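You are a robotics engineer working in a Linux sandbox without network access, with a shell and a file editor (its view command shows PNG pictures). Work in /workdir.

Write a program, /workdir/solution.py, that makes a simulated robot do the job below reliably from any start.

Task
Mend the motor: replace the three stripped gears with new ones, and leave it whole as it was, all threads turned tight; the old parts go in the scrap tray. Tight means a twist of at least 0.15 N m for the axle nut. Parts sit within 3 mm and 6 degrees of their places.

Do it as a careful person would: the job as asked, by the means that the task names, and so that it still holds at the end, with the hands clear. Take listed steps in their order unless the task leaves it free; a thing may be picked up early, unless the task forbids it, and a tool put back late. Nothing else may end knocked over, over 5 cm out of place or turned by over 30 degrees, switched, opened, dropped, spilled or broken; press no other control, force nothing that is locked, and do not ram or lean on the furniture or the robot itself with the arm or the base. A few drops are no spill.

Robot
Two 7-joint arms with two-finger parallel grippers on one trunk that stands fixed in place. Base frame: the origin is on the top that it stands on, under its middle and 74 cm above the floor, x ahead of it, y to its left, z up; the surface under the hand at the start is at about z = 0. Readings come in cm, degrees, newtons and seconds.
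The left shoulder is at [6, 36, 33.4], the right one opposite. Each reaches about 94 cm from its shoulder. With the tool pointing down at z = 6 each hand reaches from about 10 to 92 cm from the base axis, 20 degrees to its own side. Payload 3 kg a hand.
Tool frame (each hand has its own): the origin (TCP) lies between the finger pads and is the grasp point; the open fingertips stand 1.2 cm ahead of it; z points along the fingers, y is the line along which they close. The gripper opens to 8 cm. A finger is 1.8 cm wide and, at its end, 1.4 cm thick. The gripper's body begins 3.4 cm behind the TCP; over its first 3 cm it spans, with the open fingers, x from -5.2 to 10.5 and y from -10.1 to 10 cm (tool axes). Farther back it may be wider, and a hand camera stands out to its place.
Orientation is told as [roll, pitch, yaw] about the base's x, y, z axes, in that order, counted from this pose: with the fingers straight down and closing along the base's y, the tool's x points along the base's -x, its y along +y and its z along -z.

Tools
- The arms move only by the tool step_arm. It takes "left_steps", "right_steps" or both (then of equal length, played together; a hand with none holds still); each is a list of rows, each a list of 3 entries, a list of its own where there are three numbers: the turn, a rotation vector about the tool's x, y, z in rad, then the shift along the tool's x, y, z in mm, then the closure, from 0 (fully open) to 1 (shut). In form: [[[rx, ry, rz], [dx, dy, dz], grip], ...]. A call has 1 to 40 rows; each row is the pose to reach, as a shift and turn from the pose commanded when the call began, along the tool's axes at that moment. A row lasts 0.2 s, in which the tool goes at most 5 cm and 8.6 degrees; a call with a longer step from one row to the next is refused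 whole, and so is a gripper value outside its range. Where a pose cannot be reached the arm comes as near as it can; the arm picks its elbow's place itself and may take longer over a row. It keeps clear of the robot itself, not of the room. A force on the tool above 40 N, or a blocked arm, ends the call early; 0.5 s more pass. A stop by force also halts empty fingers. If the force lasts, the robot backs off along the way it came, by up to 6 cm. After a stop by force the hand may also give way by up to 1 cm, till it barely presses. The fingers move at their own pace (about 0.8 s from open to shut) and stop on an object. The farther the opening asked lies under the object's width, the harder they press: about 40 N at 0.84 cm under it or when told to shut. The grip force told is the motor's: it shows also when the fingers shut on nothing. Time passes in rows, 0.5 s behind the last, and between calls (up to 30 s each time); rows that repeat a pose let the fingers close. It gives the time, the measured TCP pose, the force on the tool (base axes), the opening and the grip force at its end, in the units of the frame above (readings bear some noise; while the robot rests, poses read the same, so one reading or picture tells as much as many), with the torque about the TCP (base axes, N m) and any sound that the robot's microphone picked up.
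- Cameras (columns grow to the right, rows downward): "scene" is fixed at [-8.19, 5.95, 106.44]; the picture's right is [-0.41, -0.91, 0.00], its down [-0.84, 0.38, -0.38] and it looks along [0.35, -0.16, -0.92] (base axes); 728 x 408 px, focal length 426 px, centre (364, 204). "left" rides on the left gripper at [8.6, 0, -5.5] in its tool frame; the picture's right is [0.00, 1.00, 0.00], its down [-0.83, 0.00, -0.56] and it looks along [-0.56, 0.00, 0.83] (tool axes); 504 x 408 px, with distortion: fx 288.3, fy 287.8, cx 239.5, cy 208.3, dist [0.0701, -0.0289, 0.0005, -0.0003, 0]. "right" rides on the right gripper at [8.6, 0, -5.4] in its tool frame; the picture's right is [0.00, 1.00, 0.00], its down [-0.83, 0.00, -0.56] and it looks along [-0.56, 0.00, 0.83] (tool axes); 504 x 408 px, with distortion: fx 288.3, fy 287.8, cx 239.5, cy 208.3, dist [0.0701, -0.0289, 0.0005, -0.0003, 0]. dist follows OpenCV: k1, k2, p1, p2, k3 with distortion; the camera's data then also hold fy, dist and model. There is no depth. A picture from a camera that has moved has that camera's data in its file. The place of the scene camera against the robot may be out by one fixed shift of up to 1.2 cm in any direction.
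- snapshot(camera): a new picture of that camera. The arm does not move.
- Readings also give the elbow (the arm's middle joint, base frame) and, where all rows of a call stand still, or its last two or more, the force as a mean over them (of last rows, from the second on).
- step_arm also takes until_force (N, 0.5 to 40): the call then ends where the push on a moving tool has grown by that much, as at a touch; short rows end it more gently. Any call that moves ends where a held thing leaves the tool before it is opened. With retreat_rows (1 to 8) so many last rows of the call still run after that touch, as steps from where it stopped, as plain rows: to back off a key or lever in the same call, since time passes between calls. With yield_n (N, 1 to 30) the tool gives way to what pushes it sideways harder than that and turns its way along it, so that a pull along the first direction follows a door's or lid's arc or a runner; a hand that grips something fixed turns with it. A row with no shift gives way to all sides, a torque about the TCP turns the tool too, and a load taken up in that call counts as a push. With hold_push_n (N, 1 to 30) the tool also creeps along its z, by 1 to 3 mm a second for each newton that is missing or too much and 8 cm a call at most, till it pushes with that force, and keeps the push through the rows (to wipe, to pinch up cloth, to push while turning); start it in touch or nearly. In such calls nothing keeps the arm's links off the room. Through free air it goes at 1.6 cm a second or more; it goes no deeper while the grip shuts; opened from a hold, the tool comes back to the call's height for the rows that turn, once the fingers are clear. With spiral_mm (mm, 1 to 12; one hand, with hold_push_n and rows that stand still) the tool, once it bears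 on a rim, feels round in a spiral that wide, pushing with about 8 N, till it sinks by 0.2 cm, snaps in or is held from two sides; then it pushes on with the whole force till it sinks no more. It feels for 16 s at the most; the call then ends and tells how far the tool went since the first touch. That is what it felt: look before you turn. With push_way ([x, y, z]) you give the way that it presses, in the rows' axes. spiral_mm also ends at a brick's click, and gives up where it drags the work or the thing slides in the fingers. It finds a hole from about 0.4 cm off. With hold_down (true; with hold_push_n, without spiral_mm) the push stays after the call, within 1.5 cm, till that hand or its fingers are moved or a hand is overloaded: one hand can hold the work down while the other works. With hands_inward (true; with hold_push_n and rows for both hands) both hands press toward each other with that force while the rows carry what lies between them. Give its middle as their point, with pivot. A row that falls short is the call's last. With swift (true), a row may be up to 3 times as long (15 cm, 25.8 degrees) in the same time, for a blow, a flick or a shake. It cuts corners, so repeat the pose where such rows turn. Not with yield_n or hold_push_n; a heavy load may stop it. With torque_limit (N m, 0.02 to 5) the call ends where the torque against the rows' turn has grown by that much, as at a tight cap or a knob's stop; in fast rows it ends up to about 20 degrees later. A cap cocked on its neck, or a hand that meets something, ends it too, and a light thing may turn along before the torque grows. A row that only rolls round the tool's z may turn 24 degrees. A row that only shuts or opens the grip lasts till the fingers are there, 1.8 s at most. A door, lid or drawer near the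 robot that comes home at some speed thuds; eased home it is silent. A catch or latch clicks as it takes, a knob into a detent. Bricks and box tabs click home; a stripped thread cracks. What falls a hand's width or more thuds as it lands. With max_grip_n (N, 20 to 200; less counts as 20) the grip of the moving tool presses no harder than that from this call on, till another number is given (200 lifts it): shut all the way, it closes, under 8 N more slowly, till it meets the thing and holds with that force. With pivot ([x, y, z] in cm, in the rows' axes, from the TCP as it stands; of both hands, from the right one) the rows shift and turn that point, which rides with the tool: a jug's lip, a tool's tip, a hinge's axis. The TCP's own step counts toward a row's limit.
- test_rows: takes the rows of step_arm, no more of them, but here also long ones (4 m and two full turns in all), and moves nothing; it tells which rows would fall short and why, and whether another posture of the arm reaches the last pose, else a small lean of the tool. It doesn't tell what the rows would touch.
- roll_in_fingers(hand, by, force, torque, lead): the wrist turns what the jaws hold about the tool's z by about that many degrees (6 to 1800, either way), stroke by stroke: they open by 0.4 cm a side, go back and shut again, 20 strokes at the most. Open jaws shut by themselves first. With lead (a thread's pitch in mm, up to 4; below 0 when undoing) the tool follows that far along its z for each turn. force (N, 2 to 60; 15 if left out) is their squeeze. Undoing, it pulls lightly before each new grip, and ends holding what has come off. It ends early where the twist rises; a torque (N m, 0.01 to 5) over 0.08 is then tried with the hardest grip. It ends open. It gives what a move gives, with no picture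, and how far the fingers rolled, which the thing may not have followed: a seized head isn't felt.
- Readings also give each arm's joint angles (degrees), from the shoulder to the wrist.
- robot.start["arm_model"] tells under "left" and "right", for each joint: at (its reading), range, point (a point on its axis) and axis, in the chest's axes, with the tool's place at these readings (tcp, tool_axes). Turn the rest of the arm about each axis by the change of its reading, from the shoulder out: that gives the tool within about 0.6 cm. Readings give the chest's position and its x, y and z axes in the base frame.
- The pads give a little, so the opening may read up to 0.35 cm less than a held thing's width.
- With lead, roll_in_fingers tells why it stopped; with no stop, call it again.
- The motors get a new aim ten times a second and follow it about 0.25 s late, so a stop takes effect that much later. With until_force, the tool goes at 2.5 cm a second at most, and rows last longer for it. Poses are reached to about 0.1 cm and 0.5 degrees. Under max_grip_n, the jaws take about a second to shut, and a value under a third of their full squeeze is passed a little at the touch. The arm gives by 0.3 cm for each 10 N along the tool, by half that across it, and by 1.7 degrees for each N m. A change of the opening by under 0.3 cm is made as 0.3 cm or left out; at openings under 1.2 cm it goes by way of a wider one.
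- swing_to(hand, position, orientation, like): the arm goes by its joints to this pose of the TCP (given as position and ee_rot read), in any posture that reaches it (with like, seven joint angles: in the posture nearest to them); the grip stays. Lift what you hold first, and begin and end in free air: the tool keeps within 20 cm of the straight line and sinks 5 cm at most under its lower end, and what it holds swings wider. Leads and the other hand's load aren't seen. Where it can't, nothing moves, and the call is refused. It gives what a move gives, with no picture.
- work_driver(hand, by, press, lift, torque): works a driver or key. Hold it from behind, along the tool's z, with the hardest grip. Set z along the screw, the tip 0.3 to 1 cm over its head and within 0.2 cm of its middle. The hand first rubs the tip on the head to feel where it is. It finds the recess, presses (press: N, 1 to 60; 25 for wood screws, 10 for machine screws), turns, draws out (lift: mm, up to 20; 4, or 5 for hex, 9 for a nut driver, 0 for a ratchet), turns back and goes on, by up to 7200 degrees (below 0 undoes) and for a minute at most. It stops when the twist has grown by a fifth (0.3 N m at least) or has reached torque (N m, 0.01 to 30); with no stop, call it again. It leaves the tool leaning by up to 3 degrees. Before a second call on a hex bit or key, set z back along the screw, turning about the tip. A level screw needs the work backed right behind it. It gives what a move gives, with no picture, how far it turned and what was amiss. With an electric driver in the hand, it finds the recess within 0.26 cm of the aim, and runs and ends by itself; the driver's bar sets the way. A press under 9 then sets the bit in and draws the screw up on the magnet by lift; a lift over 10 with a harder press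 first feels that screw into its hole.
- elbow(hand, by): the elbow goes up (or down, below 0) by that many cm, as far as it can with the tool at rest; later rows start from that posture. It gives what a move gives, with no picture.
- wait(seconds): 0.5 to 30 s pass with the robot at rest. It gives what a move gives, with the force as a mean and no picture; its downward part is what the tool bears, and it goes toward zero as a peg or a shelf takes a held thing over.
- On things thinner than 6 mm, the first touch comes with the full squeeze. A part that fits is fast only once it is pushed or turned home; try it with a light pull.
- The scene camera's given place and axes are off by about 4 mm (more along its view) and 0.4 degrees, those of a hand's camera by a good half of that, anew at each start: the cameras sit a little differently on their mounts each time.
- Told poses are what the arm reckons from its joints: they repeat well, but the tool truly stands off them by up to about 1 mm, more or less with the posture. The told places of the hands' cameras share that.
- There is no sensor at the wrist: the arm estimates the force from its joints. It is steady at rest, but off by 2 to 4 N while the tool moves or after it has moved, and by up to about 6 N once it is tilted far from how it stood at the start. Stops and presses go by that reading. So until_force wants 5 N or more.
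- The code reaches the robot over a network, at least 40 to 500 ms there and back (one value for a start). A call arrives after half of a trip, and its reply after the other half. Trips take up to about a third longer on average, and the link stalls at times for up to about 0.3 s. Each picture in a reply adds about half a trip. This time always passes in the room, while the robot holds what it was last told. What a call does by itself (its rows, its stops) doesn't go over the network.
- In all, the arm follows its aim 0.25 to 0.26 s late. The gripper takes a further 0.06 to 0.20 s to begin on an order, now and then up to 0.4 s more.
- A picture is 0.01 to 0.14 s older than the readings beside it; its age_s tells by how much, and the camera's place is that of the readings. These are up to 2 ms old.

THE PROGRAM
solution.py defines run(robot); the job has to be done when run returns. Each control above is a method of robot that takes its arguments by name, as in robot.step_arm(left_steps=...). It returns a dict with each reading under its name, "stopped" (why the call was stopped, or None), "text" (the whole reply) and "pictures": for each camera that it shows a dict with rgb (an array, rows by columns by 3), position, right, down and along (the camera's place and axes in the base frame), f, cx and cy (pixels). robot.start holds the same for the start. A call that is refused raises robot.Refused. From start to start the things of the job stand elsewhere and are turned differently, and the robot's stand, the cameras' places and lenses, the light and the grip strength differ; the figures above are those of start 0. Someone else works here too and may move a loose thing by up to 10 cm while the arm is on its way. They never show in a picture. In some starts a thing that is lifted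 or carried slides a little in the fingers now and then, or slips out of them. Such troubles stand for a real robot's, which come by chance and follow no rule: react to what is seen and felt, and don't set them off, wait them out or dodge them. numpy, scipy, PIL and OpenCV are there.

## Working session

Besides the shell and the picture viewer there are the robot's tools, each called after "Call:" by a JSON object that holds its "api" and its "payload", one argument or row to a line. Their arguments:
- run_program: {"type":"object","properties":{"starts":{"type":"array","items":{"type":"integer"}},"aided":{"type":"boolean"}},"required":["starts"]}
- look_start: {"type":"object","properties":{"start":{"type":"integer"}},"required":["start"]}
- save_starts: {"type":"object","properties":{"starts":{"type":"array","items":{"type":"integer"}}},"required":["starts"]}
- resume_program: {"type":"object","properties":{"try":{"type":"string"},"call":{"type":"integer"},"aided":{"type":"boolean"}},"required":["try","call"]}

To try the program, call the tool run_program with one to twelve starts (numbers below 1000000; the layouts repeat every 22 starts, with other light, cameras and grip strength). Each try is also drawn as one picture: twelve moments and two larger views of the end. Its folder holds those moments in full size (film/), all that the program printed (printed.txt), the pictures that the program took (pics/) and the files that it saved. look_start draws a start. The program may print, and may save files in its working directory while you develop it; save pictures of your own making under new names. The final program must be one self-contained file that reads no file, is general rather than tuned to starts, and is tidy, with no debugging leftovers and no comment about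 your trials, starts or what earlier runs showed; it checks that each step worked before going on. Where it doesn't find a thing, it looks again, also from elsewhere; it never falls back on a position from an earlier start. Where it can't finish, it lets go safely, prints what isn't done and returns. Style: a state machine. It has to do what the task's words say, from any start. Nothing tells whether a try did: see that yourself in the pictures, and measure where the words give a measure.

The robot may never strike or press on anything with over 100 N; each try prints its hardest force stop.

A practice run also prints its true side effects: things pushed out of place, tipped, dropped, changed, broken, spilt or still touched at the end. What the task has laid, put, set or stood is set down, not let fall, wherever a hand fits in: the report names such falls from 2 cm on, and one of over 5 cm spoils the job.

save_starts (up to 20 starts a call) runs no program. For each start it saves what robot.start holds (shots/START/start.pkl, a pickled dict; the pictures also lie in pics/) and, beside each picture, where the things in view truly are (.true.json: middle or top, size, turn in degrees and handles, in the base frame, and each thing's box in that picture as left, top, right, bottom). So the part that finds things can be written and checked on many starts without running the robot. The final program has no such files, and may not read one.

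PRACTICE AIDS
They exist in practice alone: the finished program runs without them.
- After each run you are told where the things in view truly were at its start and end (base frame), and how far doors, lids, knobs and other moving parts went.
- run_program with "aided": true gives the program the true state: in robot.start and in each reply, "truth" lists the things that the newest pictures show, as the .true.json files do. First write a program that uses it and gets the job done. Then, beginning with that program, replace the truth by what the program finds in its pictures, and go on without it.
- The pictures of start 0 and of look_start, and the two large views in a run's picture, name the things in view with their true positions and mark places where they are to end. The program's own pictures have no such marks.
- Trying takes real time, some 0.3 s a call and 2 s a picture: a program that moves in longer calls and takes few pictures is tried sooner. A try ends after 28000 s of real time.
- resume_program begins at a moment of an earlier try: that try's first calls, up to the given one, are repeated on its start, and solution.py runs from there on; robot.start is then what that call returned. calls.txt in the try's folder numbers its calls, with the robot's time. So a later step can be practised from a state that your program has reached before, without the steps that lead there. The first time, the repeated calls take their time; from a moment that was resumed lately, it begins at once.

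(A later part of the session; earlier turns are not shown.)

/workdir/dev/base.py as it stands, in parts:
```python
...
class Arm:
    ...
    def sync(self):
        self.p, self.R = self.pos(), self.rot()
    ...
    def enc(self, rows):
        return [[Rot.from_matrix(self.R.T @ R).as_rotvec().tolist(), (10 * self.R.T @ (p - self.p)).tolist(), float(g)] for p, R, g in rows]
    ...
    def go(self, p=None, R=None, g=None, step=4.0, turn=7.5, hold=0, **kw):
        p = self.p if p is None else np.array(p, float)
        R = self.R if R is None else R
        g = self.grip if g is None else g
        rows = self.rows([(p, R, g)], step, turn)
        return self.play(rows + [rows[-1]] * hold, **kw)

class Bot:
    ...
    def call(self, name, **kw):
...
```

```bash
cd /workdir && cat > dev/kin.py <<'EOF'
import numpy as np, pickle
from scipy.spatial.transform import Rotation as Rot
from scipy.optimize import least_squares
R0 = np.diag([-1.0, 1.0, -1.0])
def rot_of(rpy): return Rot.from_euler('xyz', rpy, degrees=True).as_matrix() @ R0
def down(yaw, pitch=0, roll=0): return rot_of([roll, pitch, yaw])
LO=np.array([-164,-99,-164,6,-164,-33,-209.]); HI=np.array([164,99,164,174,164,179,119.])
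A=[0,0,0,8.25,-8.25,0,8.8]; D=[33.4,0,31.6,0,38.4,0,0]; AL=np.radians([0,-90,90,90,-90,90,90])
def frames(j,side):
    s=1 if side=='right' else -1
    q=np.radians([s*j[0],j[1],s*j[2],-j[3],s*j[4],180-j[5],s*j[6]])
    T=np.eye(4); T[:3,3]=[6,-36*s,0]; out=[]
    for i in range(7):
        c,sn,ca,sa=np.cos(q[i]),np.sin(q[i]),np.cos(AL[i]),np.sin(AL[i])
        T=T@np.array([[c,-sn,0,A[i]],[sn*ca,c*ca,-sa,-D[i]*sa],[sn*sa,c*sa,ca,D[i]*ca],[0,0,0,1]]); out.append(T)
    out.append(T@np.array([[-1,0,0,0],[0,-1,0,0],[0,0,1,20.7],[0,0,0,1]]))
    return out
def fk(j,side):
    T=frames(j,side)[-1]; return T[:3,3],T[:3,:3]
def caps(j,side):
    F=frames(j,side); P=lambda i,p:F[i][:3,:3]@np.array(p,float)+F[i][:3,3]
    s=1 if side=='right' else -1
    C={}
    C['l0']=(np.array([6,-36*s,3.]),np.array([6,-36*s,9.]),7.0)
    C['l0b']=(np.array([3,-27*s,3.]),np.array([9,-27*s,3.]),6.5)
    C['l1']=(np.array([6,-36*s,14.]),np.array([6,-36*s,30.]),6.0)
    C['l2']=(P(1,[0,0,-7]),P(1,[0,0,7]),6.0)
    C['l3']=(P(2,[0,0,-26]),P(2,[0,0,-7]),6.0)
    C['l4']=(P(3,[0,0,-6]),P(3,[0,0,6]),6.0)
    C['l5']=(P(4,[0,0,-31]),P(4,[0,0,-21]),6.0)
    C['l5b']=(P(4,[0,6,-20]),P(4,[0,8,-1]),4.0)
    C['l6']=(P(5,[0,0,-8]),P(5,[0,0,1]),5.0)
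    C['l7']=(P(6,[0,0,-4]),P(6,[0,0,7]),4.6)
    C['hand']=(P(7,[0,-7.5,-6.5]),P(7,[0,7.5,-6.5]),3.3)
    C['cam']=(P(7,[3,0,-9]),P(7,[9,0,-6]),2.0)
    C['box']=(P(7,[-3.6,0,-6]),P(7,[-3.6,0,-8]),2.0)
    return C
POLE={'pole':(np.array([0,0,12.]),np.array([-8,0,85.]),3.0),'br':(np.array([-4,0,10.]),np.array([5,0,10.]),3.5)}
def segd(a,b,c,d):
    u,v,w=b-a,d-c,a-c
    A_,B,C_,D_,E=u@u,u@v,v@v,u@w,v@w
    den=A_*C_-B*B
    s=np.clip((B*E-C_*D_)/den,0,1) if den>1e-9 else 0.
    t=np.clip((B*s+E)/C_,0,1); s=np.clip((B*t-D_)/A_,0,1)
    return np.linalg.norm(w+s*u-t*v)
def clear(C1,C2,k1=None,k2=None):
    return min((segd(a[0],a[1],b[0],b[1])-a[2]-b[2],n,m) for n,a in C1.items() if k1 is None or n in k1 for m,b in C2.items() if k2 is None or m in k2)
MOV=['l4','l5','l5b','l6','l7','hand','cam','box']
def selfclear(C): return min(clear(C,C,['l5b','l6','l7','hand','cam','box'],['l0','l0b','l1','l2']),clear(C,POLE,MOV+['l3']))
def ik(p,R,side,seed,fix=None):
    def res(j):
        pp,RR=fk(j,side)
        r=np.r_[pp-p,20*Rot.from_matrix(RR@R.T).as_rotvec(),1e-4*(j-seed)]
        return r if fix is None else np.r_[r,0.3*(j[fix[0]]-fix[1])]
    o=least_squares(res,np.clip(seed,LO+.1,HI-.1),bounds=(LO,HI),x_scale=30,max_nfev=60)
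    return o.x,np.linalg.norm(o.fun[:6])
if __name__=='__main__':
    for i in (0,2,10):
        s=pickle.load(open(f'/workdir/shots/{i}/start.pkl','rb'))
        for h in ('left','right'):
            p,R=fk(s[h+'_joint angles'],h); print(p.round(2),s[h+'_position'],Rot.from_matrix(R@R0).as_euler('xyz',degrees=True).round(1))
    for j in ([29.0, -23.0, 52.7, 162.7, 31.4, 36.4, 114.1],[29.5, 0.4, 27.6, 149.9, -43.8, 24.6, 96.5]):
        p,R=fk(j,'left'); print(p.round(2),Rot.from_matrix(R@R0).as_euler('xyz',degrees=True).round(1))
EOF
python3 dev/kin.py
```

```text
[ 4.849e+01 -3.000e-02  3.673e+01] [48.51, 0.02, 36.69] [-0.   0.  -0.1]
[ 42.49 -46.68  35.57] [42.54, -46.67, 35.64] [-0.   0.1  0. ]
[47.71 -9.06 36.56] [47.68, -9.08, 36.56] [-0.   0.   0.2]
[ 37.79 -49.57  39.74] [37.81, -49.54, 39.74] [-0.  0.  0.]
[37.24 41.8  40.93] [37.26, 41.79, 40.95] [-0.  0.  0.]
[60.52  0.59 36.19] [60.54, 0.61, 36.25] [-0.1  0.   0.1]
[15.    2.02 16.77] [ 0.2 -0.4 61. ]
[30.99 -1.94 15.96] [ -0.3 -20.    0.1]
```

```bash
cd /workdir && cat > dev/explore1.py <<'EOF'
from kin import *
np.set_printoptions(suppress=True,linewidth=200)
rng=np.random.default_rng(0)
def family(p,R,side,n=25):
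    out=[]
    for k in range(n):
        seed=LO+(HI-LO)*rng.random(7)
        j,e=ik(np.array(p,float),R,side,seed)
        if e<0.05: out.append(j)
    return out
targets=[[22.3,-39.6],[27,-41],[21.5,-35.7],[18.9,-26.7],[20.8,-30.3]]
parks={a:caps([a,-35,0,100,0,115,0],'right') for a in (-20,0,20,40)}
for t in targets:
    for yaw in (-135,-160,-180,-200):
        best=[]
        for j in family(t+[3.6],down(yaw),'left',12):
            C=caps(j,'left')
            if min(C[k][0][2] for k in ('l4','l5'))<25: continue
            for a,P in parks.items():
                c=clear(C,P,MOV); best.append((c[0],c[1:],a,j))
        if best:
            b=max(best,key=lambda x:x[0]); print('L',t,yaw,round(b[0],1),b[1],b[2],b[3].round())
    for yaw in (135,180,225):
        sols=[]
        for j in family(t+[3.6],down(yaw),'right',30):
            C=caps(j,'right'); c=selfclear(C); F=frames(j,'right')
            sols.append((c[0],c[1:],j,F[3][:3,3],np.minimum(j-LO,HI-j).min()))
        sols.sort(key=lambda x:-min(x[0],x[4]/3))
        for b in sols[:2]: print('R',t,yaw,round(b[0],1),b[1],b[2].round(),'elbow',b[3].round(),'margin',round(b[4]))
EOF
cd dev && time python3 explore1.py
```

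```text
L [22.3, -39.6] -135 0.9 ('hand', 'l0') -20 [ 62.  69.  29.  58. -31.  60. -45.]
L [22.3, -39.6] -160 3.9 ('hand', 'l0') -20 [ 61.  70.  31.  58. -34.  60. -70.]
L [22.3, -39.6] -180 4.2 ('box', 'l0') -20 [-115.  -68. -159.   58.  -23.   58.  -93.]
L [22.3, -39.6] -200 4.1 ('box', 'l0') -20 [-123.  -73. -140.   57.  -43.   63. -107.]
R [22.3, -39.6] 135 3.9 ('hand', 'l0') [ -33.   11.    1.  169. -140.    0.  -27.] elbow [ 18. -44.  63.] margin 5
R [22.3, -39.6] 135 3.9 ('hand', 'l0') [ -41.   11.    6.  170. -134.    2.  -36.] elbow [ 17. -45.  63.] margin 4
R [22.3, -39.6] 180 4.2 ('box', 'l0') [ -2.  12.   3. 166. 153.  -2.  28.] elbow [ 21. -36.  62.] margin 8
R [22.3, -39.6] 180 4.2 ('box', 'l0') [ -0.  12.   3. 167. 150.  -1.  33.] elbow [ 21. -36.  63.] margin 7
R [22.3, -39.6] 225 0.9 ('hand', 'l0') [ -20.   13.   -4.  165. -157.   -2.  -91.] elbow [ 20. -42.  62.] margin 7
R [22.3, -39.6] 225 0.9 ('hand', 'l0') [ -25.   12.   -3.  167. -149.   -1. -103.] elbow [ 19. -43.  63.] margin 7
L [27, -41] -135 5.4 ('hand', 'l0') -20 [ 57.  88.  61.  33. -64.  76. -48.]
L [27, -41] -160 7.8 ('l6', 'l1') 0 [-112.  -78. -161.   37.  -20.   67.  -80.]
L [27, -41] -180 8.2 ('l6', 'l1') 0 [-116.  -80. -149.   36.  -33.   69.  -97.]
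L [27, -41] -200 8.0 ('l6', 'l1') 0 [-114.  -79. -156.   37.  -25.   67. -119.]
R [27, -41] 135 7.8 ('l5b', 'l2') [ -13.   14.  -18.  163. -127.   -5.  -38.] elbow [ 20. -42.  62.] margin 11
R [27, -41] 135 8.5 ('hand', 'l0') [-13.  14.  18. 164. 125.  -5. 104.] elbow [ 22. -37.  62.] margin 10
R [27, -41] 180 9.1 ('box', 'l0') [-16.  16.  14. 158. 148.  -7.  29.] elbow [ 22. -39.  62.] margin 16
R [27, -41] 180 9.1 ('box', 'l0') [ -11.   16.  -15.  159. -144.   -7.  -61.] elbow [ 22. -41.  62.] margin 15
R [27, -41] 225 5.4 ('hand', 'l0') [ -11.   16.  -14.  158. -148.   -7. -101.] elbow [ 22. -41.  62.] margin 16
R [27, -41] 225 5.4 ('hand', 'l0') [ -16.   14.  -16.  165. -120.   -4. -137.] elbow [ 20. -42.  62.] margin 9
L [21.5, -35.7] -135 0.9 ('hand', 'l0b') -20 [ 65.  57.  17.  76. -19.  49. -48.]
L [21.5, -35.7] -160 2.5 ('hand', 'l0b') -20 [ 35.  90.  78.  72. -86.  78. -53.]
L [21.5, -35.7] -180 2.9 ('box', 'l0') -20 [ 64.  58.  18.  76. -21.  49. -92.]
L [21.5, -35.7] -200 3.2 ('box', 'l0') -20 [-130.  -65. -140.   75.  -45.   56. -102.]
R [21.5, -35.7] 135 1.1 ('hand', 'l0') [ -25.   11.    5.  170. -142.    2.  -13.] elbow [ 19. -41.  63.] margin 4
R [21.5, -35.7] 135 1.1 ('hand', 'l0') [ 22.  11.  -3. 170. 146.   1.  99.] elbow [ 19. -31.  63.] margin 4
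R [21.5, -35.7] 180 2.9 ('box', 'l0') [ -13.   12.   -0.  168. -153.   -0.  -40.] elbow [ 20. -39.  63.] margin 6
R [21.5, -35.7] 180 2.9 ('box', 'l0') [ -17.   11.    1.  169. -149.    0.  -47.] elbow [ 20. -40.  63.] margin 5
R [21.5, -35.7] 225 0.9 ('hand', 'l0b') [ -11.   12.   -1.  168. -157.   -1.  -80.] elbow [ 20. -39.  63.] margin 6
R [21.5, -35.7] 225 0.9 ('hand', 'l0b') [ -26.   11.    6.  171. -141.    2. -104.] elbow [ 19. -41.  63.] margin 3
L [18.9, -26.7] -135 0.3 ('hand', 'l0b') -20 [-143.  -56. -134.  101.  -53.   48.  -26.]
L [18.9, -26.7] -160 0.8 ('box', 'l0b') -20 [-132.  -48. -147.  103.  -38.   40.  -58.]
L [18.9, -26.7] -180 0.6 ('box', 'l0b') -20 [ 34.  58.  50. 101. -58.  50. -69.]
L [18.9, -26.7] -200 0.3 ('hand', 'l0') -20 [ 18.  91.  80.  99. -93.  80. -82.]
R [18.9, -26.7] 135 -1.6 ('hand', 'l0') [ 42.  13.   2. 166. 164.  -2. 105.] elbow [ 17. -26.  62.] margin 0
R [18.9, -26.7] 135 -1.6 ('hand', 'l0') [ -88.  -11.  153.  174.  127.    6. -197.] elbow [  9. -23.  63.] margin 0
R [18.9, -26.7] 180 0.6 ('box', 'l0b') [ 64.  11.  -6. 171. 139.   2.  99.] elbow [ 13. -24.  63.] margin 3
R [18.9, -26.7] 180 0.6 ('box', 'l0b') [ 52.  12.   0. 168. 149.  -0.  83.] elbow [ 15. -25.  63.] margin 6
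R [18.9, -26.7] 225 0.3 ('hand', 'l0b') [ 62.  11.  -5. 170. 140.   2.  52.] elbow [ 13. -24.  63.] margin 4
R [18.9, -26.7] 225 0.3 ('hand', 'l0b') [ 44.  12.   2. 166. 160.  -1.  21.] elbow [ 16. -25.  63.] margin 4
L [20.8, -30.3] -135 0.0 ('hand', 'l0b') -20 [ 49.  54.  33.  93. -38.  46. -36.]
L [20.8, -30.3] -160 2.4 ('hand', 'l0b') -20 [ 61.  49.  18.  94. -21.  41. -70.]
L [20.8, -30.3] -180 2.5 ('box', 'l0b') -20 [-144.  -64. -129.   91.  -59.   55.  -73.]
L [20.8, -30.3] -200 2.1 ('hand', 'l0') -20 [ 31.  72.  61.  90. -69.  62. -89.]
R [20.8, -30.3] 135 -0.7 ('hand', 'l0') [  11.   12.   -2.  167. -158.   -1.   32.] elbow [ 21. -33.  63.] margin 6
R [20.8, -30.3] 135 -0.7 ('hand', 'l0') [  12.   12.   -2.  167. -159.   -1.   34.] elbow [ 21. -33.  63.] margin 5
R [20.8, -30.3] 180 2.5 ('box', 'l0b') [   3.   11.    0.  169. -147.    0.  -29.] elbow [ 20. -35.  63.] margin 5
R [20.8, -30.3] 180 2.5 ('box', 'l0b') [ 57.  11. -12. 172. 135.   3.  91.] elbow [ 15. -25.  63.] margin 2
R [20.8, -30.3] 225 0.0 ('hand', 'l0b') [  12.   12.   -2.  167. -158.   -1.  -57.] elbow [ 21. -33.  63.] margin 6
R [20.8, -30.3] 225 0.0 ('hand', 'l0b') [   5.   12.   -0.  168. -150.   -0.  -70.] elbow [ 20. -35.  63.] margin 6
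real	0m45.133s
user	0m45.239s
sys	0m0.064s
```

```bash
cd /workdir && cat > solution.py <<'EOF'
import sys,time,re; sys.path.insert(0,'/workdir/dev')
from base import *
def test(b,A,pts):
    rows=A.rows([(np.array(p,float),R,0.25) for p,R in pts],step=100,turn=100)
    t=b.robot.test_rows(**{A.name+'_steps':A.enc(rows)})['text']
    if 'every row' in t: return 'ok'
    m=re.search(r'\(row (\d): (.*?); short by ([\d.]+)',t)
    return f"r{m[1]}:{m[2].replace('the arm would meet the ','')[:14]}:{m[3]}"+('+' if 'another posture' in t else '')
def run(robot):
    b=Bot(robot); L=b.L; R=b.Rr
    L.go([30,0,34],down(-90)); L.go([27,-12,25],down(-180))
    for park in ([38,-36,62],[36,-48,62],[30,-58,62]):
        R.go(park,down(0))
        for p in ([22.3,-39.6],[27,-41],[25.6,-39.9],[21.5,-35.7],[22.1,-35.7],[22.4,-28.2],[18.9,-26.7],[20.8,-30.3],[20.3,-28.7],[21,-22.9]):
            print('L',p,[(yaw,test(b,L,[([p[0]+4,p[1],16],down(yaw)),(p+[10],down(yaw)),(p+[3.6],down(yaw))])) for yaw in (-150,-165,-180,-195,-210)])
EOF
```

```text
(no output)
```

Call:
{"api": "run_program", "payload": {
  "starts": [0]
}}

```text
start 0: the program ran to its end; ended at 20 s after 155 calls; force stops 0; side effects: none; picture: runs/011_start0/film.png
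truly, at the start (base frame, cm): planet gear middle [25.6, -20.7, 2.9], turned -96.0 degrees; planet gear middle [24.8, -28.2, 2.9], turned -65.0 degrees; planet gear middle [24.0, -35.6, 2.9], turned -34.0 degrees; hub shell middle [15.0, -8.0, 9.0], turned -90.0 degrees; axle nut middle [15.0, -8.0, 14.9], turned -90.0 degrees; mot scrap top [23.6, 16.8, 0.4], turned -75.0 degrees; hub motor leaflet middle [44.0, -8.0, 13.3], turned -90.0 degrees; white lead middle [45.9, -56.0, 0.3]; yellow lead middle [38.2, -57.6, 0.3]; green lead middle [30.3, -57.5, 0.3]; white plug middle [43.9, -65.6, 0.6], turned 0.0 degrees; white plug middle [47.9, -65.6, 0.6], turned 0.0 degrees; yellow plug middle [40.1, -67.1, 0.6], turned 0.0 degrees; yellow plug middle [36.1, -67.1, 0.6], turned 0.0 degrees; green plug middle [32.3, -67.1, 0.6], turned 0.0 degrees; blue lead middle [22.6, -57.6, 0.3]
truly, at the end (base frame, cm): planet gear middle [25.6, -20.7, 2.9], turned -96.0 degrees; planet gear middle [24.8, -28.2, 2.9], turned -65.0 degrees; planet gear middle [24.0, -35.6, 2.9], turned -34.0 degrees; hub shell middle [15.0, -8.0, 9.0], turned -90.0 degrees; axle nut middle [15.0, -8.0, 14.9], turned -90.0 degrees; mot scrap top [23.6, 16.8, 0.4], turned -75.0 degrees; hub motor leaflet middle [44.0, -8.0, 13.3], turned -90.0 degrees; hub motor core middle [15.0, -8.0, 8.0], turned -90.0 degrees; gear board middle [24.8, -28.2, 1.5], turned -96.0 degrees; scrap tray middle [23.6, 16.8, 1.5], turned -75.0 degrees
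(-210, 'r2:other arm:1.2+')]
L [21.5, -35.7] [(-150, 'r1:other arm:2.1+'), (-165, 'r1:other arm:0.9'), (-180, 'r1:other arm:0.9+'), (-195, 'r1:other arm:0.9'), (-210, 'r1:other arm:0.9+')]
L [22.1, -35.7] [(-150, 'r2:other arm:7.2+'), (-165, 'r2:other arm:7.2+'), (-180, 'r2:other arm:7.2+'), (-195, 'r2:other arm:7.2+'), (-210, 'r2:other arm:7.2+')]
L [22.4, -28.2] [(-150, 'ok'), (-165, 'ok'), (-180, 'ok'), (-195, 'ok'), (-210, "r3:robot's body:6.7")]
L [18.9, -26.7] [(-150, 'ok'), (-165, 'ok'), (-180, "r3:robot's body:1.6"), (-195, "r2:robot's body:2.0"), (-210, "r2:robot's body:2.3")]
L [20.8, -30.3] [(-150, 'ok'), (-165, 'ok'), (-180, 'ok'), (-195, "r3:robot's body:1.2"), (-210, "r2:robot's body:2.3")]
L [20.3, -28.7] [(-150, 'ok'), (-165, 'ok'), (-180, 'ok'), (-195, "r3:robot's body:6.1"), (-210, "r2:robot's body:2.3")]
L [21, -22.9] [(-150, 'ok'), (-165, 'ok'), (-180, 'ok'), (-195, 'ok'), (-210, "r2:robot's body:0.6")]
## 5 17.0 step_arm {} [29.94, -58.05, 61.94] [0.2, -0.1, 0.1] [-0.1, 0.8, -0.2] [-0.25, 0.14, 0.03] 8.0 0.0 [-16.9, -36.0, -14.7, 108.0, -8.8, 107.0, -31.6]  
L [22.3, -39.6] [(-150, 'r1:other arm:3.6'), (-165, 'r1:other arm:3.6+'), (-180, 'r1:other arm:3.6+'), (-195, 'r1:other arm:3.3+'), (-210, 'r1:other arm:2.4+')]
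L [27, -41] [(-150, 'r2:other arm:4.8+'), (-165, 'r1:the arm is str:0.3+'), (-180, 'r1:the arm is str:0.3+'), (-195, 'r2:other arm:4.7+'), (-210, 'r1:the arm is str:0.3+')]
L [25.6, -39.9] [(-150, 'r2:other arm:2.4+'), (-165, 'r2:other arm:2.4+'), (-180, 'r2:other arm:2.4+'), (-195, 'r2:other arm:2.4+'), (-210, 'r2:other arm:2.4+')]
L [21.5, -35.7] [(-150, 'r1:other arm:2.1+'), (-165, 'r1:other arm:1.9'), (-180, 'r1:other arm:2.0+'), (-195, 'r1:other arm:2.1'), (-210, 'r1:other arm:1.1+')]
L [22.1, -35.7] [(-150, 'r1:other arm:0.9+'), (-165, 'r1:other arm:0.9+'), (-180, 'r1:other arm:0.9+'), (-195, 'r2:other arm:7.2+'), (-210, 'r2:other arm:7.2+')]
L [22.4, -28.2] [(-150, 'ok'), (-165, 'ok'), (-180, 'ok'), (-195, 'ok'), (-210, "r3:robot's body:6.7")]
L [18.9, -26.7] [(-150, 'ok'), (-165, 'ok'), (-180, "r3:robot's body:1.6"), (-195, "r2:robot's body:2.0"), (-210, "r2:robot's body:2.3")]
L [20.8, -30.3] [(-150, 'ok'), (-165, 'ok'), (-180, 'ok'), (-195, "r3:robot's body:1.2"), (-210, "r2:robot's body:2.3")]
L [20.3, -28.7] [(-150, 'ok'), (-165, 'ok'), (-180, 'ok'), (-195, "r3:robot's body:6.1"), (-210, "r2:robot's body:2.4")]
L [21, -22.9] [(-150, 'ok'), (-165, 'ok'), (-180, 'ok'), (-195, 'ok'), (-210, "r2:robot's body:0.6")]
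```

```bash
cd /workdir && cut -c1-230 runs/011_start0/printed.txt
```

```text
## 1 3.2 step_arm {} [29.98, -0.02, 34.0] [0.3, -0.3, -90.2] [0.3, 1.1, 0.0] [0.1, 0.19, 0.03] 8.0 0.0 [47.3, -20.6, 8.4, 139.2, 3.4, 60.9, -36.6]  
## 2 6.4 step_arm {} [26.95, -12.01, 24.99] [-0.1, -0.2, 179.6] [-1.2, 0.3, 1.8] [0.03, 0.01, 0.01] 8.0 0.1 [56.7, 1.9, 9.7, 129.2, -0.2, 49.1, -113.8]  
## 3 8.5 step_arm {} [37.97, -36.02, 62.01] [-0.1, -0.2, 0.0] [0.2, -0.7, 0.2] [-0.01, 0.02, 0.14] 8.0 0.1 [-11.1, -35.5, 6.3, 108.8, 3.7, 106.3, -4.9]  
L [22.3, -39.6] [(-150, 'r2:other arm:7.2+'), (-165, 'r2:other arm:7.2+'), (-180, 'r2:other arm:7.2+'), (-195, 'r2:other arm:7.2+'), (-210, 'r2:other arm:7.2+')]
L [27, -41] [(-150, 'r2:other arm:3.5+'), (-165, 'r1:the arm is str:0.3+'), (-180, 'r2:other arm:4.8+'), (-195, 'r2:other arm:3.5+'), (-210, 'r2:other arm:4.8+')]
L [25.6, -39.9] [(-150, 'r2:other arm:1.2+'), (-165, 'r2:other arm:1.2+'), (-180, 'ok'), (-195, 'ok'), (-210, 'ok')]
L [21.5, -35.7] [(-150, 'r1:other arm:1.1+'), (-165, 'r2:other arm:7.2'), (-180, 'r2:other arm:7.1+'), (-195, 'r2:other arm:7.1'), (-210, 'r2:other arm:7.2+')]
L [22.1, -35.7] [(-150, 'r2:other arm:7.2+'), (-165, 'r2:other arm:6.0+'), (-180, 'r2:other arm:6.0+'), (-195, 'r2:other arm:5.9+'), (-210, 'r2:other arm:5.9+')]
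L [22.4, -28.2] [(-150, 'ok'), (-165, 'ok'), (-180, 'ok'), (-195, 'ok'), (-210, "r3:robot's body:6.7")]
L [18.9, -26.7] [(-150, 'ok'), (-165, 'ok'), (-180, "r3:robot's body:1.6"), (-195, "r2:robot's body:2.0"), (-210, "r2:robot's body:2.3")]
L [20.8, -30.3] [(-150, 'ok'), (-165, 'ok'), (-180, 'ok'), (-195, "r3:robot's body:1.2"), (-210, "r2:robot's body:2.3")]
L [20.3, -28.7] [(-150, 'ok'), (-165, 'ok'), (-180, 'ok'), (-195, "r3:robot's body:6.1"), (-210, "r2:robot's body:2.3")]
L [21, -22.9] [(-150, 'ok'), (-165, 'ok'), (-180, 'ok'), (-195, 'ok'), (-210, "r2:robot's body:0.6")]
## 4 12.9 step_arm {} [35.96, -48.09, 62.0] [0.2, -0.1, 0.1] [-0.3, 0.3, 0.4] [-0.14, -0.07, -0.05] 8.0 0.1 [-13.2, -34.7, -5.1, 108.3, -2.8, 106.2, -18.3]  
L [22.3, -39.6] [(-150, 'r1:other arm:2.4+'), (-165, 'r1:other arm:2.4+'), (-180, 'r1:other arm:2.1+'), (-195, 'r1:other arm:2.3+'), (-210, 'r1:other arm:1.2+')]
L [27, -41] [(-150, 'r2:other arm:4.8+'), (-165, 'r1:the arm is str:0.3+'), (-180, 'r1:the arm is str:0.3+'), (-195, 'r2:other arm:4.5+'), (-210, 'r1:the arm is str:0.3+')]
L [25.6, -39.9] [(-150, 'r2:other arm:2.4+'), (-165, 'r2:other arm:2.3+'), (-180, 'r2:other arm:1.2+'), (-195, 'r2:other arm:1.2+'), (-210, 'r2:other arm:1.2+')]
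L [21.5, -35.7] [(-150, 'r1:other arm:2.1+'), (-165, 'r1:other arm:0.9'), (-180, 'r1:other arm:0.9+'), (-195, 'r1:other arm:0.9'), (-210, 'r1:other arm:0.9+')]
L [22.1, -35.7] [(-150, 'r2:other arm:7.2+'), (-165, 'r2:other arm:7.2+'), (-180, 'r2:other arm:7.2+'), (-195, 'r2:other arm:7.2+'), (-210, 'r2:other arm:7.2+')]
L [22.4, -28.2] [(-150, 'ok'), (-165, 'ok'), (-180, 'ok'), (-195, 'ok'), (-210, "r3:robot's body:6.7")]
L [18.9, -26.7] [(-150, 'ok'), (-165, 'ok'), (-180, "r3:robot's body:1.6"), (-195, "r2:robot's body:2.0"), (-210, "r2:robot's body:2.3")]
L [20.8, -30.3] [(-150, 'ok'), (-165, 'ok'), (-180, 'ok'), (-195, "r3:robot's body:1.2"), (-210, "r2:robot's body:2.3")]
L [20.3, -28.7] [(-150, 'ok'), (-165, 'ok'), (-180, 'ok'), (-195, "r3:robot's body:6.1"), (-210, "r2:robot's body:2.3")]
L [21, -22.9] [(-150, 'ok'), (-165, 'ok'), (-180, 'ok'), (-195, 'ok'), (-210, "r2:robot's body:0.6")]
## 5 17.0 step_arm {} [29.94, -58.05, 61.94] [0.2, -0.1, 0.1] [-0.1, 0.8, -0.2] [-0.25, 0.14, 0.03] 8.0 0.0 [-16.9, -36.0, -14.7, 108.0, -8.8, 107.0, -31.6]  
L [22.3, -39.6] [(-150, 'r1:other arm:3.6'), (-165, 'r1:other arm:3.6+'), (-180, 'r1:other arm:3.6+'), (-195, 'r1:other arm:3.3+'), (-210, 'r1:other arm:2.4+')]
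L [27, -41] [(-150, 'r2:other arm:4.8+'), (-165, 'r1:the arm is str:0.3+'), (-180, 'r1:the arm is str:0.3+'), (-195, 'r2:other arm:4.7+'), (-210, 'r1:the arm is str:0.3+')]
L [25.6, -39.9] [(-150, 'r2:other arm:2.4+'), (-165, 'r2:other arm:2.4+'), (-180, 'r2:other arm:2.4+'), (-195, 'r2:other arm:2.4+'), (-210, 'r2:other arm:2.4+')]
L [21.5, -35.7] [(-150, 'r1:other arm:2.1+'), (-165, 'r1:other arm:1.9'), (-180, 'r1:other arm:2.0+'), (-195, 'r1:other arm:2.1'), (-210, 'r1:other arm:1.1+')]
L [22.1, -35.7] [(-150, 'r1:other arm:0.9+'), (-165, 'r1:other arm:0.9+'), (-180, 'r1:other arm:0.9+'), (-195, 'r2:other arm:7.2+'), (-210, 'r2:other arm:7.2+')]
L [22.4, -28.2] [(-150, 'ok'), (-165, 'ok'), (-180, 'ok'), (-195, 'ok'), (-210, "r3:robot's body:6.7")]
L [18.9, -26.7] [(-150, 'ok'), (-165, 'ok'), (-180, "r3:robot's body:1.6"), (-195, "r2:robot's body:2.0"), (-210, "r2:robot's body:2.3")]
L [20.8, -30.3] [(-150, 'ok'), (-165, 'ok'), (-180, 'ok'), (-195, "r3:robot's body:1.2"), (-210, "r2:robot's body:2.3")]
L [20.3, -28.7] [(-150, 'ok'), (-165, 'ok'), (-180, 'ok'), (-195, "r3:robot's body:6.1"), (-210, "r2:robot's body:2.4")]
L [21, -22.9] [(-150, 'ok'), (-165, 'ok'), (-180, 'ok'), (-195, 'ok'), (-210, "r2:robot's body:0.6")]
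```

```bash
cd /workdir && cat >> dev/base.py <<'EOF'

import re
from kin import fk, ik
def test(b,A,pts):
    rows=A.rows([(np.array(p,float),R,0.25) for p,R in pts],step=100,turn=100)
    t=b.robot.test_rows(**{A.name+'_steps':A.enc(rows)})['text']
    if 'every row' in t: return 'ok'
    m=re.search(r'\(row (\d+): (.*?); short by ([\d.]+)',t)
    return f"r{m[1]}:{m[2].replace('the arm would meet the ','')[:14]}:{m[3]}"+('+' if 'another posture' in t else '')
def rpy_of(R): return Rot.from_matrix(R@R0).as_euler('xyz',degrees=True).tolist()
def swing(b,A,j=None,p=None,R=None):
    if p is None: p,R=fk(j,A.name)
    kw={} if j is None else {'like':[float(x) for x in j]}
    try: b.call('swing_to',hand=A.name,position=[float(x) for x in p],orientation=rpy_of(R),**kw)
    except b.robot.Refused as e:
        print('REFUSED',e); return False
    A.sync(); return True
EOF
cat > solution.py <<'EOF'
import sys,time,re; sys.path.insert(0,'/workdir/dev')
from base import *
def run(robot):
    b=Bot(robot); L=b.L; R=b.Rr
    R.go([38,-36,62],down(0))
    L.go([30,0,34],down(-90)); L.go([27,-12,25],down(-180))
    for j in ([0,-35,0,108,0,107,0],[15,-35,-15,108,0,107,0],[30,-35,-35,108,0,107,0],[45,-35,-60,108,0,107,0],[0,-70,0,108,0,140,0],[15,-70,-15,108,0,140,0],[0,0,0,60,0,120,0]):
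        if not swing(b,R,j): continue
        for p in ([22.3,-39.6],[27,-41],[21.5,-35.7],[22.5,-35.5],[24,-35.6]):
            print('L',p,[(lean,test(b,L,[([p[0]+3,p[1],12],down(-180,lean)),(p+[7],down(-180,lean)),(p+[3.6],down(-180,lean))])) for lean in (0,-10,-20)])
EOF
```

```text
(no output)
```

Call:
{"api": "run_program", "payload": {
  "starts": [0],
  "aided": true
}}

```text
start 0: the program ran to its end; ended at 25 s after 100 calls; force stops 0; side effects: none; picture: runs/012_start0/film.png
truly, at the start (base frame, cm): planet gear middle [25.6, -20.7, 2.9], turned -96.0 degrees; planet gear middle [24.8, -28.2, 2.9], turned -65.0 degrees; planet gear middle [24.0, -35.6, 2.9], turned -34.0 degrees; hub shell middle [15.0, -8.0, 9.0], turned -90.0 degrees; axle nut middle [15.0, -8.0, 14.9], turned -90.0 degrees; mot scrap top [23.6, 16.8, 0.4], turned -75.0 degrees; hub motor leaflet middle [44.0, -8.0, 13.3], turned -90.0 degrees; white lead middle [45.9, -56.0, 0.3]; yellow lead middle [38.2, -57.6, 0.3]; green lead middle [30.3, -57.5, 0.3]; white plug middle [43.9, -65.6, 0.6], turned 0.0 degrees; white plug middle [47.9, -65.6, 0.6], turned 0.0 degrees; yellow plug middle [40.1, -67.1, 0.6], turned 0.0 degrees; yellow plug middle [36.1, -67.1, 0.6], turned 0.0 degrees; green plug middle [32.3, -67.1, 0.6], turned 0.0 degrees; blue lead middle [22.6, -57.6, 0.3]
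truly, at the end (base frame, cm): planet gear middle [25.6, -20.7, 2.9], turned -96.0 degrees; planet gear middle [24.8, -28.2, 2.9], turned -65.0 degrees; planet gear middle [24.0, -35.6, 2.9], turned -34.0 degrees; hub shell middle [15.0, -8.0, 9.0], turned -90.0 degrees; axle nut middle [15.0, -8.0, 14.9], turned -90.0 degrees; mot scrap top [23.6, 16.8, 0.4], turned -75.0 degrees; hub motor leaflet middle [44.0, -8.0, 13.3], turned -90.0 degrees; hub motor core middle [15.0, -8.0, 8.0], turned -90.0 degrees; gear board middle [24.8, -28.2, 1.5], turned -96.0 degrees; scrap tray middle [23.6, 16.8, 1.5], turned -75.0 degrees
34.9, 108.0, 0.2, 106.9, -0.2]  
L [22.3, -39.6] [(0, 'ok'), (-10, 'ok'), (-20, 'ok')]
L [27, -41] [(0, 'ok'), (-10, 'r1:the arm is str:1.2'), (-20, 'r1:the arm is str:2.4')]
L [21.5, -35.7] [(0, 'ok'), (-10, 'ok'), (-20, 'ok')]
L [22.5, -35.5] [(0, 'ok'), (-10, 'ok'), (-20, 'ok')]
L [24, -35.6] [(0, 'ok'), (-10, 'ok'), (-20, 'ok')]
## 7 16.3 swing_to {'position': [42.21312054185838, -52.028942907001834, 50.20071275437405], 'orientation': [30.732700420498855, 13.587093080720468, -1.8722771833234766], 'like': [45.0, -35.0, -60.0, 108.0, 0.0, 107.0, 0.0]} [42.2, -52.03, 50.23] [30.8, 13.4, -1.7] [0.2, 1.3, -0.4] [-0.31, 0.14, -0.23] 8.0 0.1 [42.8, -33.0, -59.2, 108.1, 1.4, 107.0, -2.0]  
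L [22.3, -39.6] [(0, 'r2:other arm:5.7+'), (-10, 'ok'), (-20, 'ok')]
L [27, -41] [(0, 'r1:other arm:2.3+'), (-10, 'r1:the arm is str:1.2'), (-20, 'r1:the arm is str:2.4')]
L [21.5, -35.7] [(0, 'ok'), (-10, 'ok'), (-20, 'ok')]
L [22.5, -35.5] [(0, 'ok'), (-10, 'ok'), (-20, 'ok')]
L [24, -35.6] [(0, 'ok'), (-10, 'ok'), (-20, 'ok')]
REFUSED it found no way there; nothing moved
## 8 20.3 swing_to {'position': [7.543343476826333, -44.00644222860757, 65.912679951718], 'orientation': [14.079865454483928, -1.3124674276321584, 9.434664266515528], 'like': [15.0, -70.0, -15.0, 108.0, 0.0, 140.0, 0.0]} [7.52, -44.02, 65.93] [13.9, -1.2, 9.4] [0.0, 0.5, 0.0] [-0.02, 0.03, -0.12] 8.0 0.1 [-41.5, -57.8, -9.7, 107.8, 0.9, 140.5, -54.9]  
L [22.3, -39.6] [(0, 'r1:other arm:9.8'), (-10, 'r1:other arm:6.5'), (-20, 'ok')]
L [27, -41] [(0, 'r1:other arm:5.7+'), (-10, 'r1:the arm is str:1.2'), (-20, 'r1:the arm is str:2.4')]
L [21.5, -35.7] [(0, 'r1:other arm:5.7'), (-10, 'r1:other arm:3.3+'), (-20, 'ok')]
L [22.5, -35.5] [(0, 'r1:other arm:5.5'), (-10, 'r1:other arm:1.1+'), (-20, 'ok')]
L [24, -35.6] [(0, 'r1:other arm:4.5+'), (-10, 'r2:other arm:1.8+'), (-20, 'ok')]
## 9 23.6 swing_to {'position': [52.180375505322445, -36.0, 70.64470958122162], 'orientation': [-7.016709298534875e-15, 0.0, 0.0], 'like': [0.0, 0.0, 0.0, 60.0, 0.0, 120.0, 0.0]} [52.22, -35.99, 70.6] [0.0, 0.2, -0.1] [-1.2, -0.6, -0.5] [-0.23, -0.22, 0.08] 8.0 0.1 [-2.7, 0.2, 2.7, 59.8, 0.0, 120.2, 0.1]  
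L [22.3, -39.6] [(0, 'r1:other arm:1.0+'), (-10, 'ok'), (-20, 'ok')]
L [27, -41] [(0, 'ok'), (-10, 'r1:the arm is str:1.2'), (-20, 'r1:the arm is str:2.4')]
L [21.5, -35.7] [(0, 'r2:other arm:5.7+'), (-10, 'ok'), (-20, 'ok')]
L [22.5, -35.5] [(0, 'ok'), (-10, 'ok'), (-20, 'ok')]
L [24, -35.6] [(0, 'ok'), (-10, 'ok'), (-20, 'ok')]
```

```bash
cd /workdir && cut -c1-330 runs/012_start0/printed.txt
```

```text
## 1 2.2 step_arm {} [37.88, -36.03, 61.97] [-0.1, -0.2, 0.0] [-0.8, -0.5, 0.3] [0.01, -0.19, 0.12] 8.0 0.0 [-11.1, -35.7, 6.3, 109.0, 3.7, 106.3, -4.9]  
## 2 5.3 step_arm {} [29.97, 0.05, 33.95] [0.0, 0.1, -90.1] [-0.5, 0.1, 0.4] [0.08, -0.1, 0.02] 8.0 0.1 [47.3, -20.4, 8.4, 139.0, 3.3, 61.4, -36.5]  
## 3 8.5 step_arm {} [26.99, -11.97, 24.9] [-0.1, 0.1, 179.8] [0.4, 1.1, -0.4] [-0.11, 0.12, -0.09] 8.0 0.1 [56.7, 1.9, 9.7, 129.4, -0.6, 48.8, -113.4]  
## 4 9.6 swing_to {'position': [37.7430250417091, -36.00000000000001, 62.433797897476396], 'orientation': [-5.747751766076422e-15, 0.0, -4.0246191143648814e-15], 'like': [0.0, -35.0, 0.0, 108.0, 0.0, 107.0, 0.0]} [37.73, -36.0, 62.42] [0.0, 0.0, 0.0] [-0.4, -0.1, 0.1] [-0.14, -0.16, -0.03] 8.0 0.0 [-0.6, -35.0, 0.4, 108.1, 0.2, 
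L [22.3, -39.6] [(0, 'r2:other arm:3.9+'), (-10, 'ok'), (-20, 'ok')]
L [27, -41] [(0, 'ok'), (-10, 'r1:the arm is str:1.2'), (-20, 'r1:the arm is str:2.4')]
L [21.5, -35.7] [(0, 'ok'), (-10, 'ok'), (-20, 'ok')]
L [22.5, -35.5] [(0, 'ok'), (-10, 'ok'), (-20, 'ok')]
L [24, -35.6] [(0, 'ok'), (-10, 'ok'), (-20, 'ok')]
## 5 11.7 swing_to {'position': [38.368754362492865, -38.75631612604219, 61.60013336110302], 'orientation': [8.53836009924819, 0.9173231215685669, 2.7581112514074655], 'like': [15.0, -35.0, -15.0, 108.0, 0.0, 107.0, 0.0]} [38.38, -38.74, 61.59] [8.6, 1.0, 2.8] [0.1, 0.5, 0.2] [-0.39, 0.06, 0.19] 8.0 0.1 [13.7, -34.7, -14.3, 107.
L [22.3, -39.6] [(0, 'ok'), (-10, 'ok'), (-20, 'ok')]
L [27, -41] [(0, 'ok'), (-10, 'r1:the arm is str:1.2'), (-20, 'r1:the arm is str:2.4')]
L [21.5, -35.7] [(0, 'ok'), (-10, 'ok'), (-20, 'ok')]
L [22.5, -35.5] [(0, 'ok'), (-10, 'ok'), (-20, 'ok')]
L [24, -35.6] [(0, 'ok'), (-10, 'ok'), (-20, 'ok')]
## 6 13.9 swing_to {'position': [40.25088048701254, -44.47634493240062, 58.00914101713887], 'orientation': [19.279947356507652, 4.874342580092306, 1.864931882871346], 'like': [30.0, -35.0, -35.0, 108.0, 0.0, 107.0, 0.0]} [40.3, -44.51, 57.95] [19.3, 4.8, 1.8] [-0.2, 0.5, -0.7] [-0.1, 0.06, -0.09] 8.0 0.0 [29.7, -34.8, -34.9, 108
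L [22.3, -39.6] [(0, 'ok'), (-10, 'ok'), (-20, 'ok')]
L [27, -41] [(0, 'ok'), (-10, 'r1:the arm is str:1.2'), (-20, 'r1:the arm is str:2.4')]
L [21.5, -35.7] [(0, 'ok'), (-10, 'ok'), (-20, 'ok')]
L [22.5, -35.5] [(0, 'ok'), (-10, 'ok'), (-20, 'ok')]
L [24, -35.6] [(0, 'ok'), (-10, 'ok'), (-20, 'ok')]
## 7 16.3 swing_to {'position': [42.21312054185838, -52.028942907001834, 50.20071275437405], 'orientation': [30.732700420498855, 13.587093080720468, -1.8722771833234766], 'like': [45.0, -35.0, -60.0, 108.0, 0.0, 107.0, 0.0]} [42.2, -52.03, 50.23] [30.8, 13.4, -1.7] [0.2, 1.3, -0.4] [-0.31, 0.14, -0.23] 8.0 0.1 [42.8, -33.0, -59.
L [22.3, -39.6] [(0, 'r2:other arm:5.7+'), (-10, 'ok'), (-20, 'ok')]
L [27, -41] [(0, 'r1:other arm:2.3+'), (-10, 'r1:the arm is str:1.2'), (-20, 'r1:the arm is str:2.4')]
L [21.5, -35.7] [(0, 'ok'), (-10, 'ok'), (-20, 'ok')]
L [22.5, -35.5] [(0, 'ok'), (-10, 'ok'), (-20, 'ok')]
L [24, -35.6] [(0, 'ok'), (-10, 'ok'), (-20, 'ok')]
REFUSED it found no way there; nothing moved
## 8 20.3 swing_to {'position': [7.543343476826333, -44.00644222860757, 65.912679951718], 'orientation': [14.079865454483928, -1.3124674276321584, 9.434664266515528], 'like': [15.0, -70.0, -15.0, 108.0, 0.0, 140.0, 0.0]} [7.52, -44.02, 65.93] [13.9, -1.2, 9.4] [0.0, 0.5, 0.0] [-0.02, 0.03, -0.12] 8.0 0.1 [-41.5, -57.8, -9.7, 107
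L [22.3, -39.6] [(0, 'r1:other arm:9.8'), (-10, 'r1:other arm:6.5'), (-20, 'ok')]
L [27, -41] [(0, 'r1:other arm:5.7+'), (-10, 'r1:the arm is str:1.2'), (-20, 'r1:the arm is str:2.4')]
L [21.5, -35.7] [(0, 'r1:other arm:5.7'), (-10, 'r1:other arm:3.3+'), (-20, 'ok')]
L [22.5, -35.5] [(0, 'r1:other arm:5.5'), (-10, 'r1:other arm:1.1+'), (-20, 'ok')]
L [24, -35.6] [(0, 'r1:other arm:4.5+'), (-10, 'r2:other arm:1.8+'), (-20, 'ok')]
## 9 23.6 swing_to {'position': [52.180375505322445, -36.0, 70.64470958122162], 'orientation': [-7.016709298534875e-15, 0.0, 0.0], 'like': [0.0, 0.0, 0.0, 60.0, 0.0, 120.0, 0.0]} [52.22, -35.99, 70.6] [0.0, 0.2, -0.1] [-1.2, -0.6, -0.5] [-0.23, -0.22, 0.08] 8.0 0.1 [-2.7, 0.2, 2.7, 59.8, 0.0, 120.2, 0.1]  
L [22.3, -39.6] [(0, 'r1:other arm:1.0+'), (-10, 'ok'), (-20, 'ok')]
L [27, -41] [(0, 'ok'), (-10, 'r1:the arm is str:1.2'), (-20, 'r1:the arm is str:2.4')]
L [21.5, -35.7] [(0, 'r2:other arm:5.7+'), (-10, 'ok'), (-20, 'ok')]
L [22.5, -35.5] [(0, 'ok'), (-10, 'ok'), (-20, 'ok')]
L [24, -35.6] [(0, 'ok'), (-10, 'ok'), (-20, 'ok')]
```

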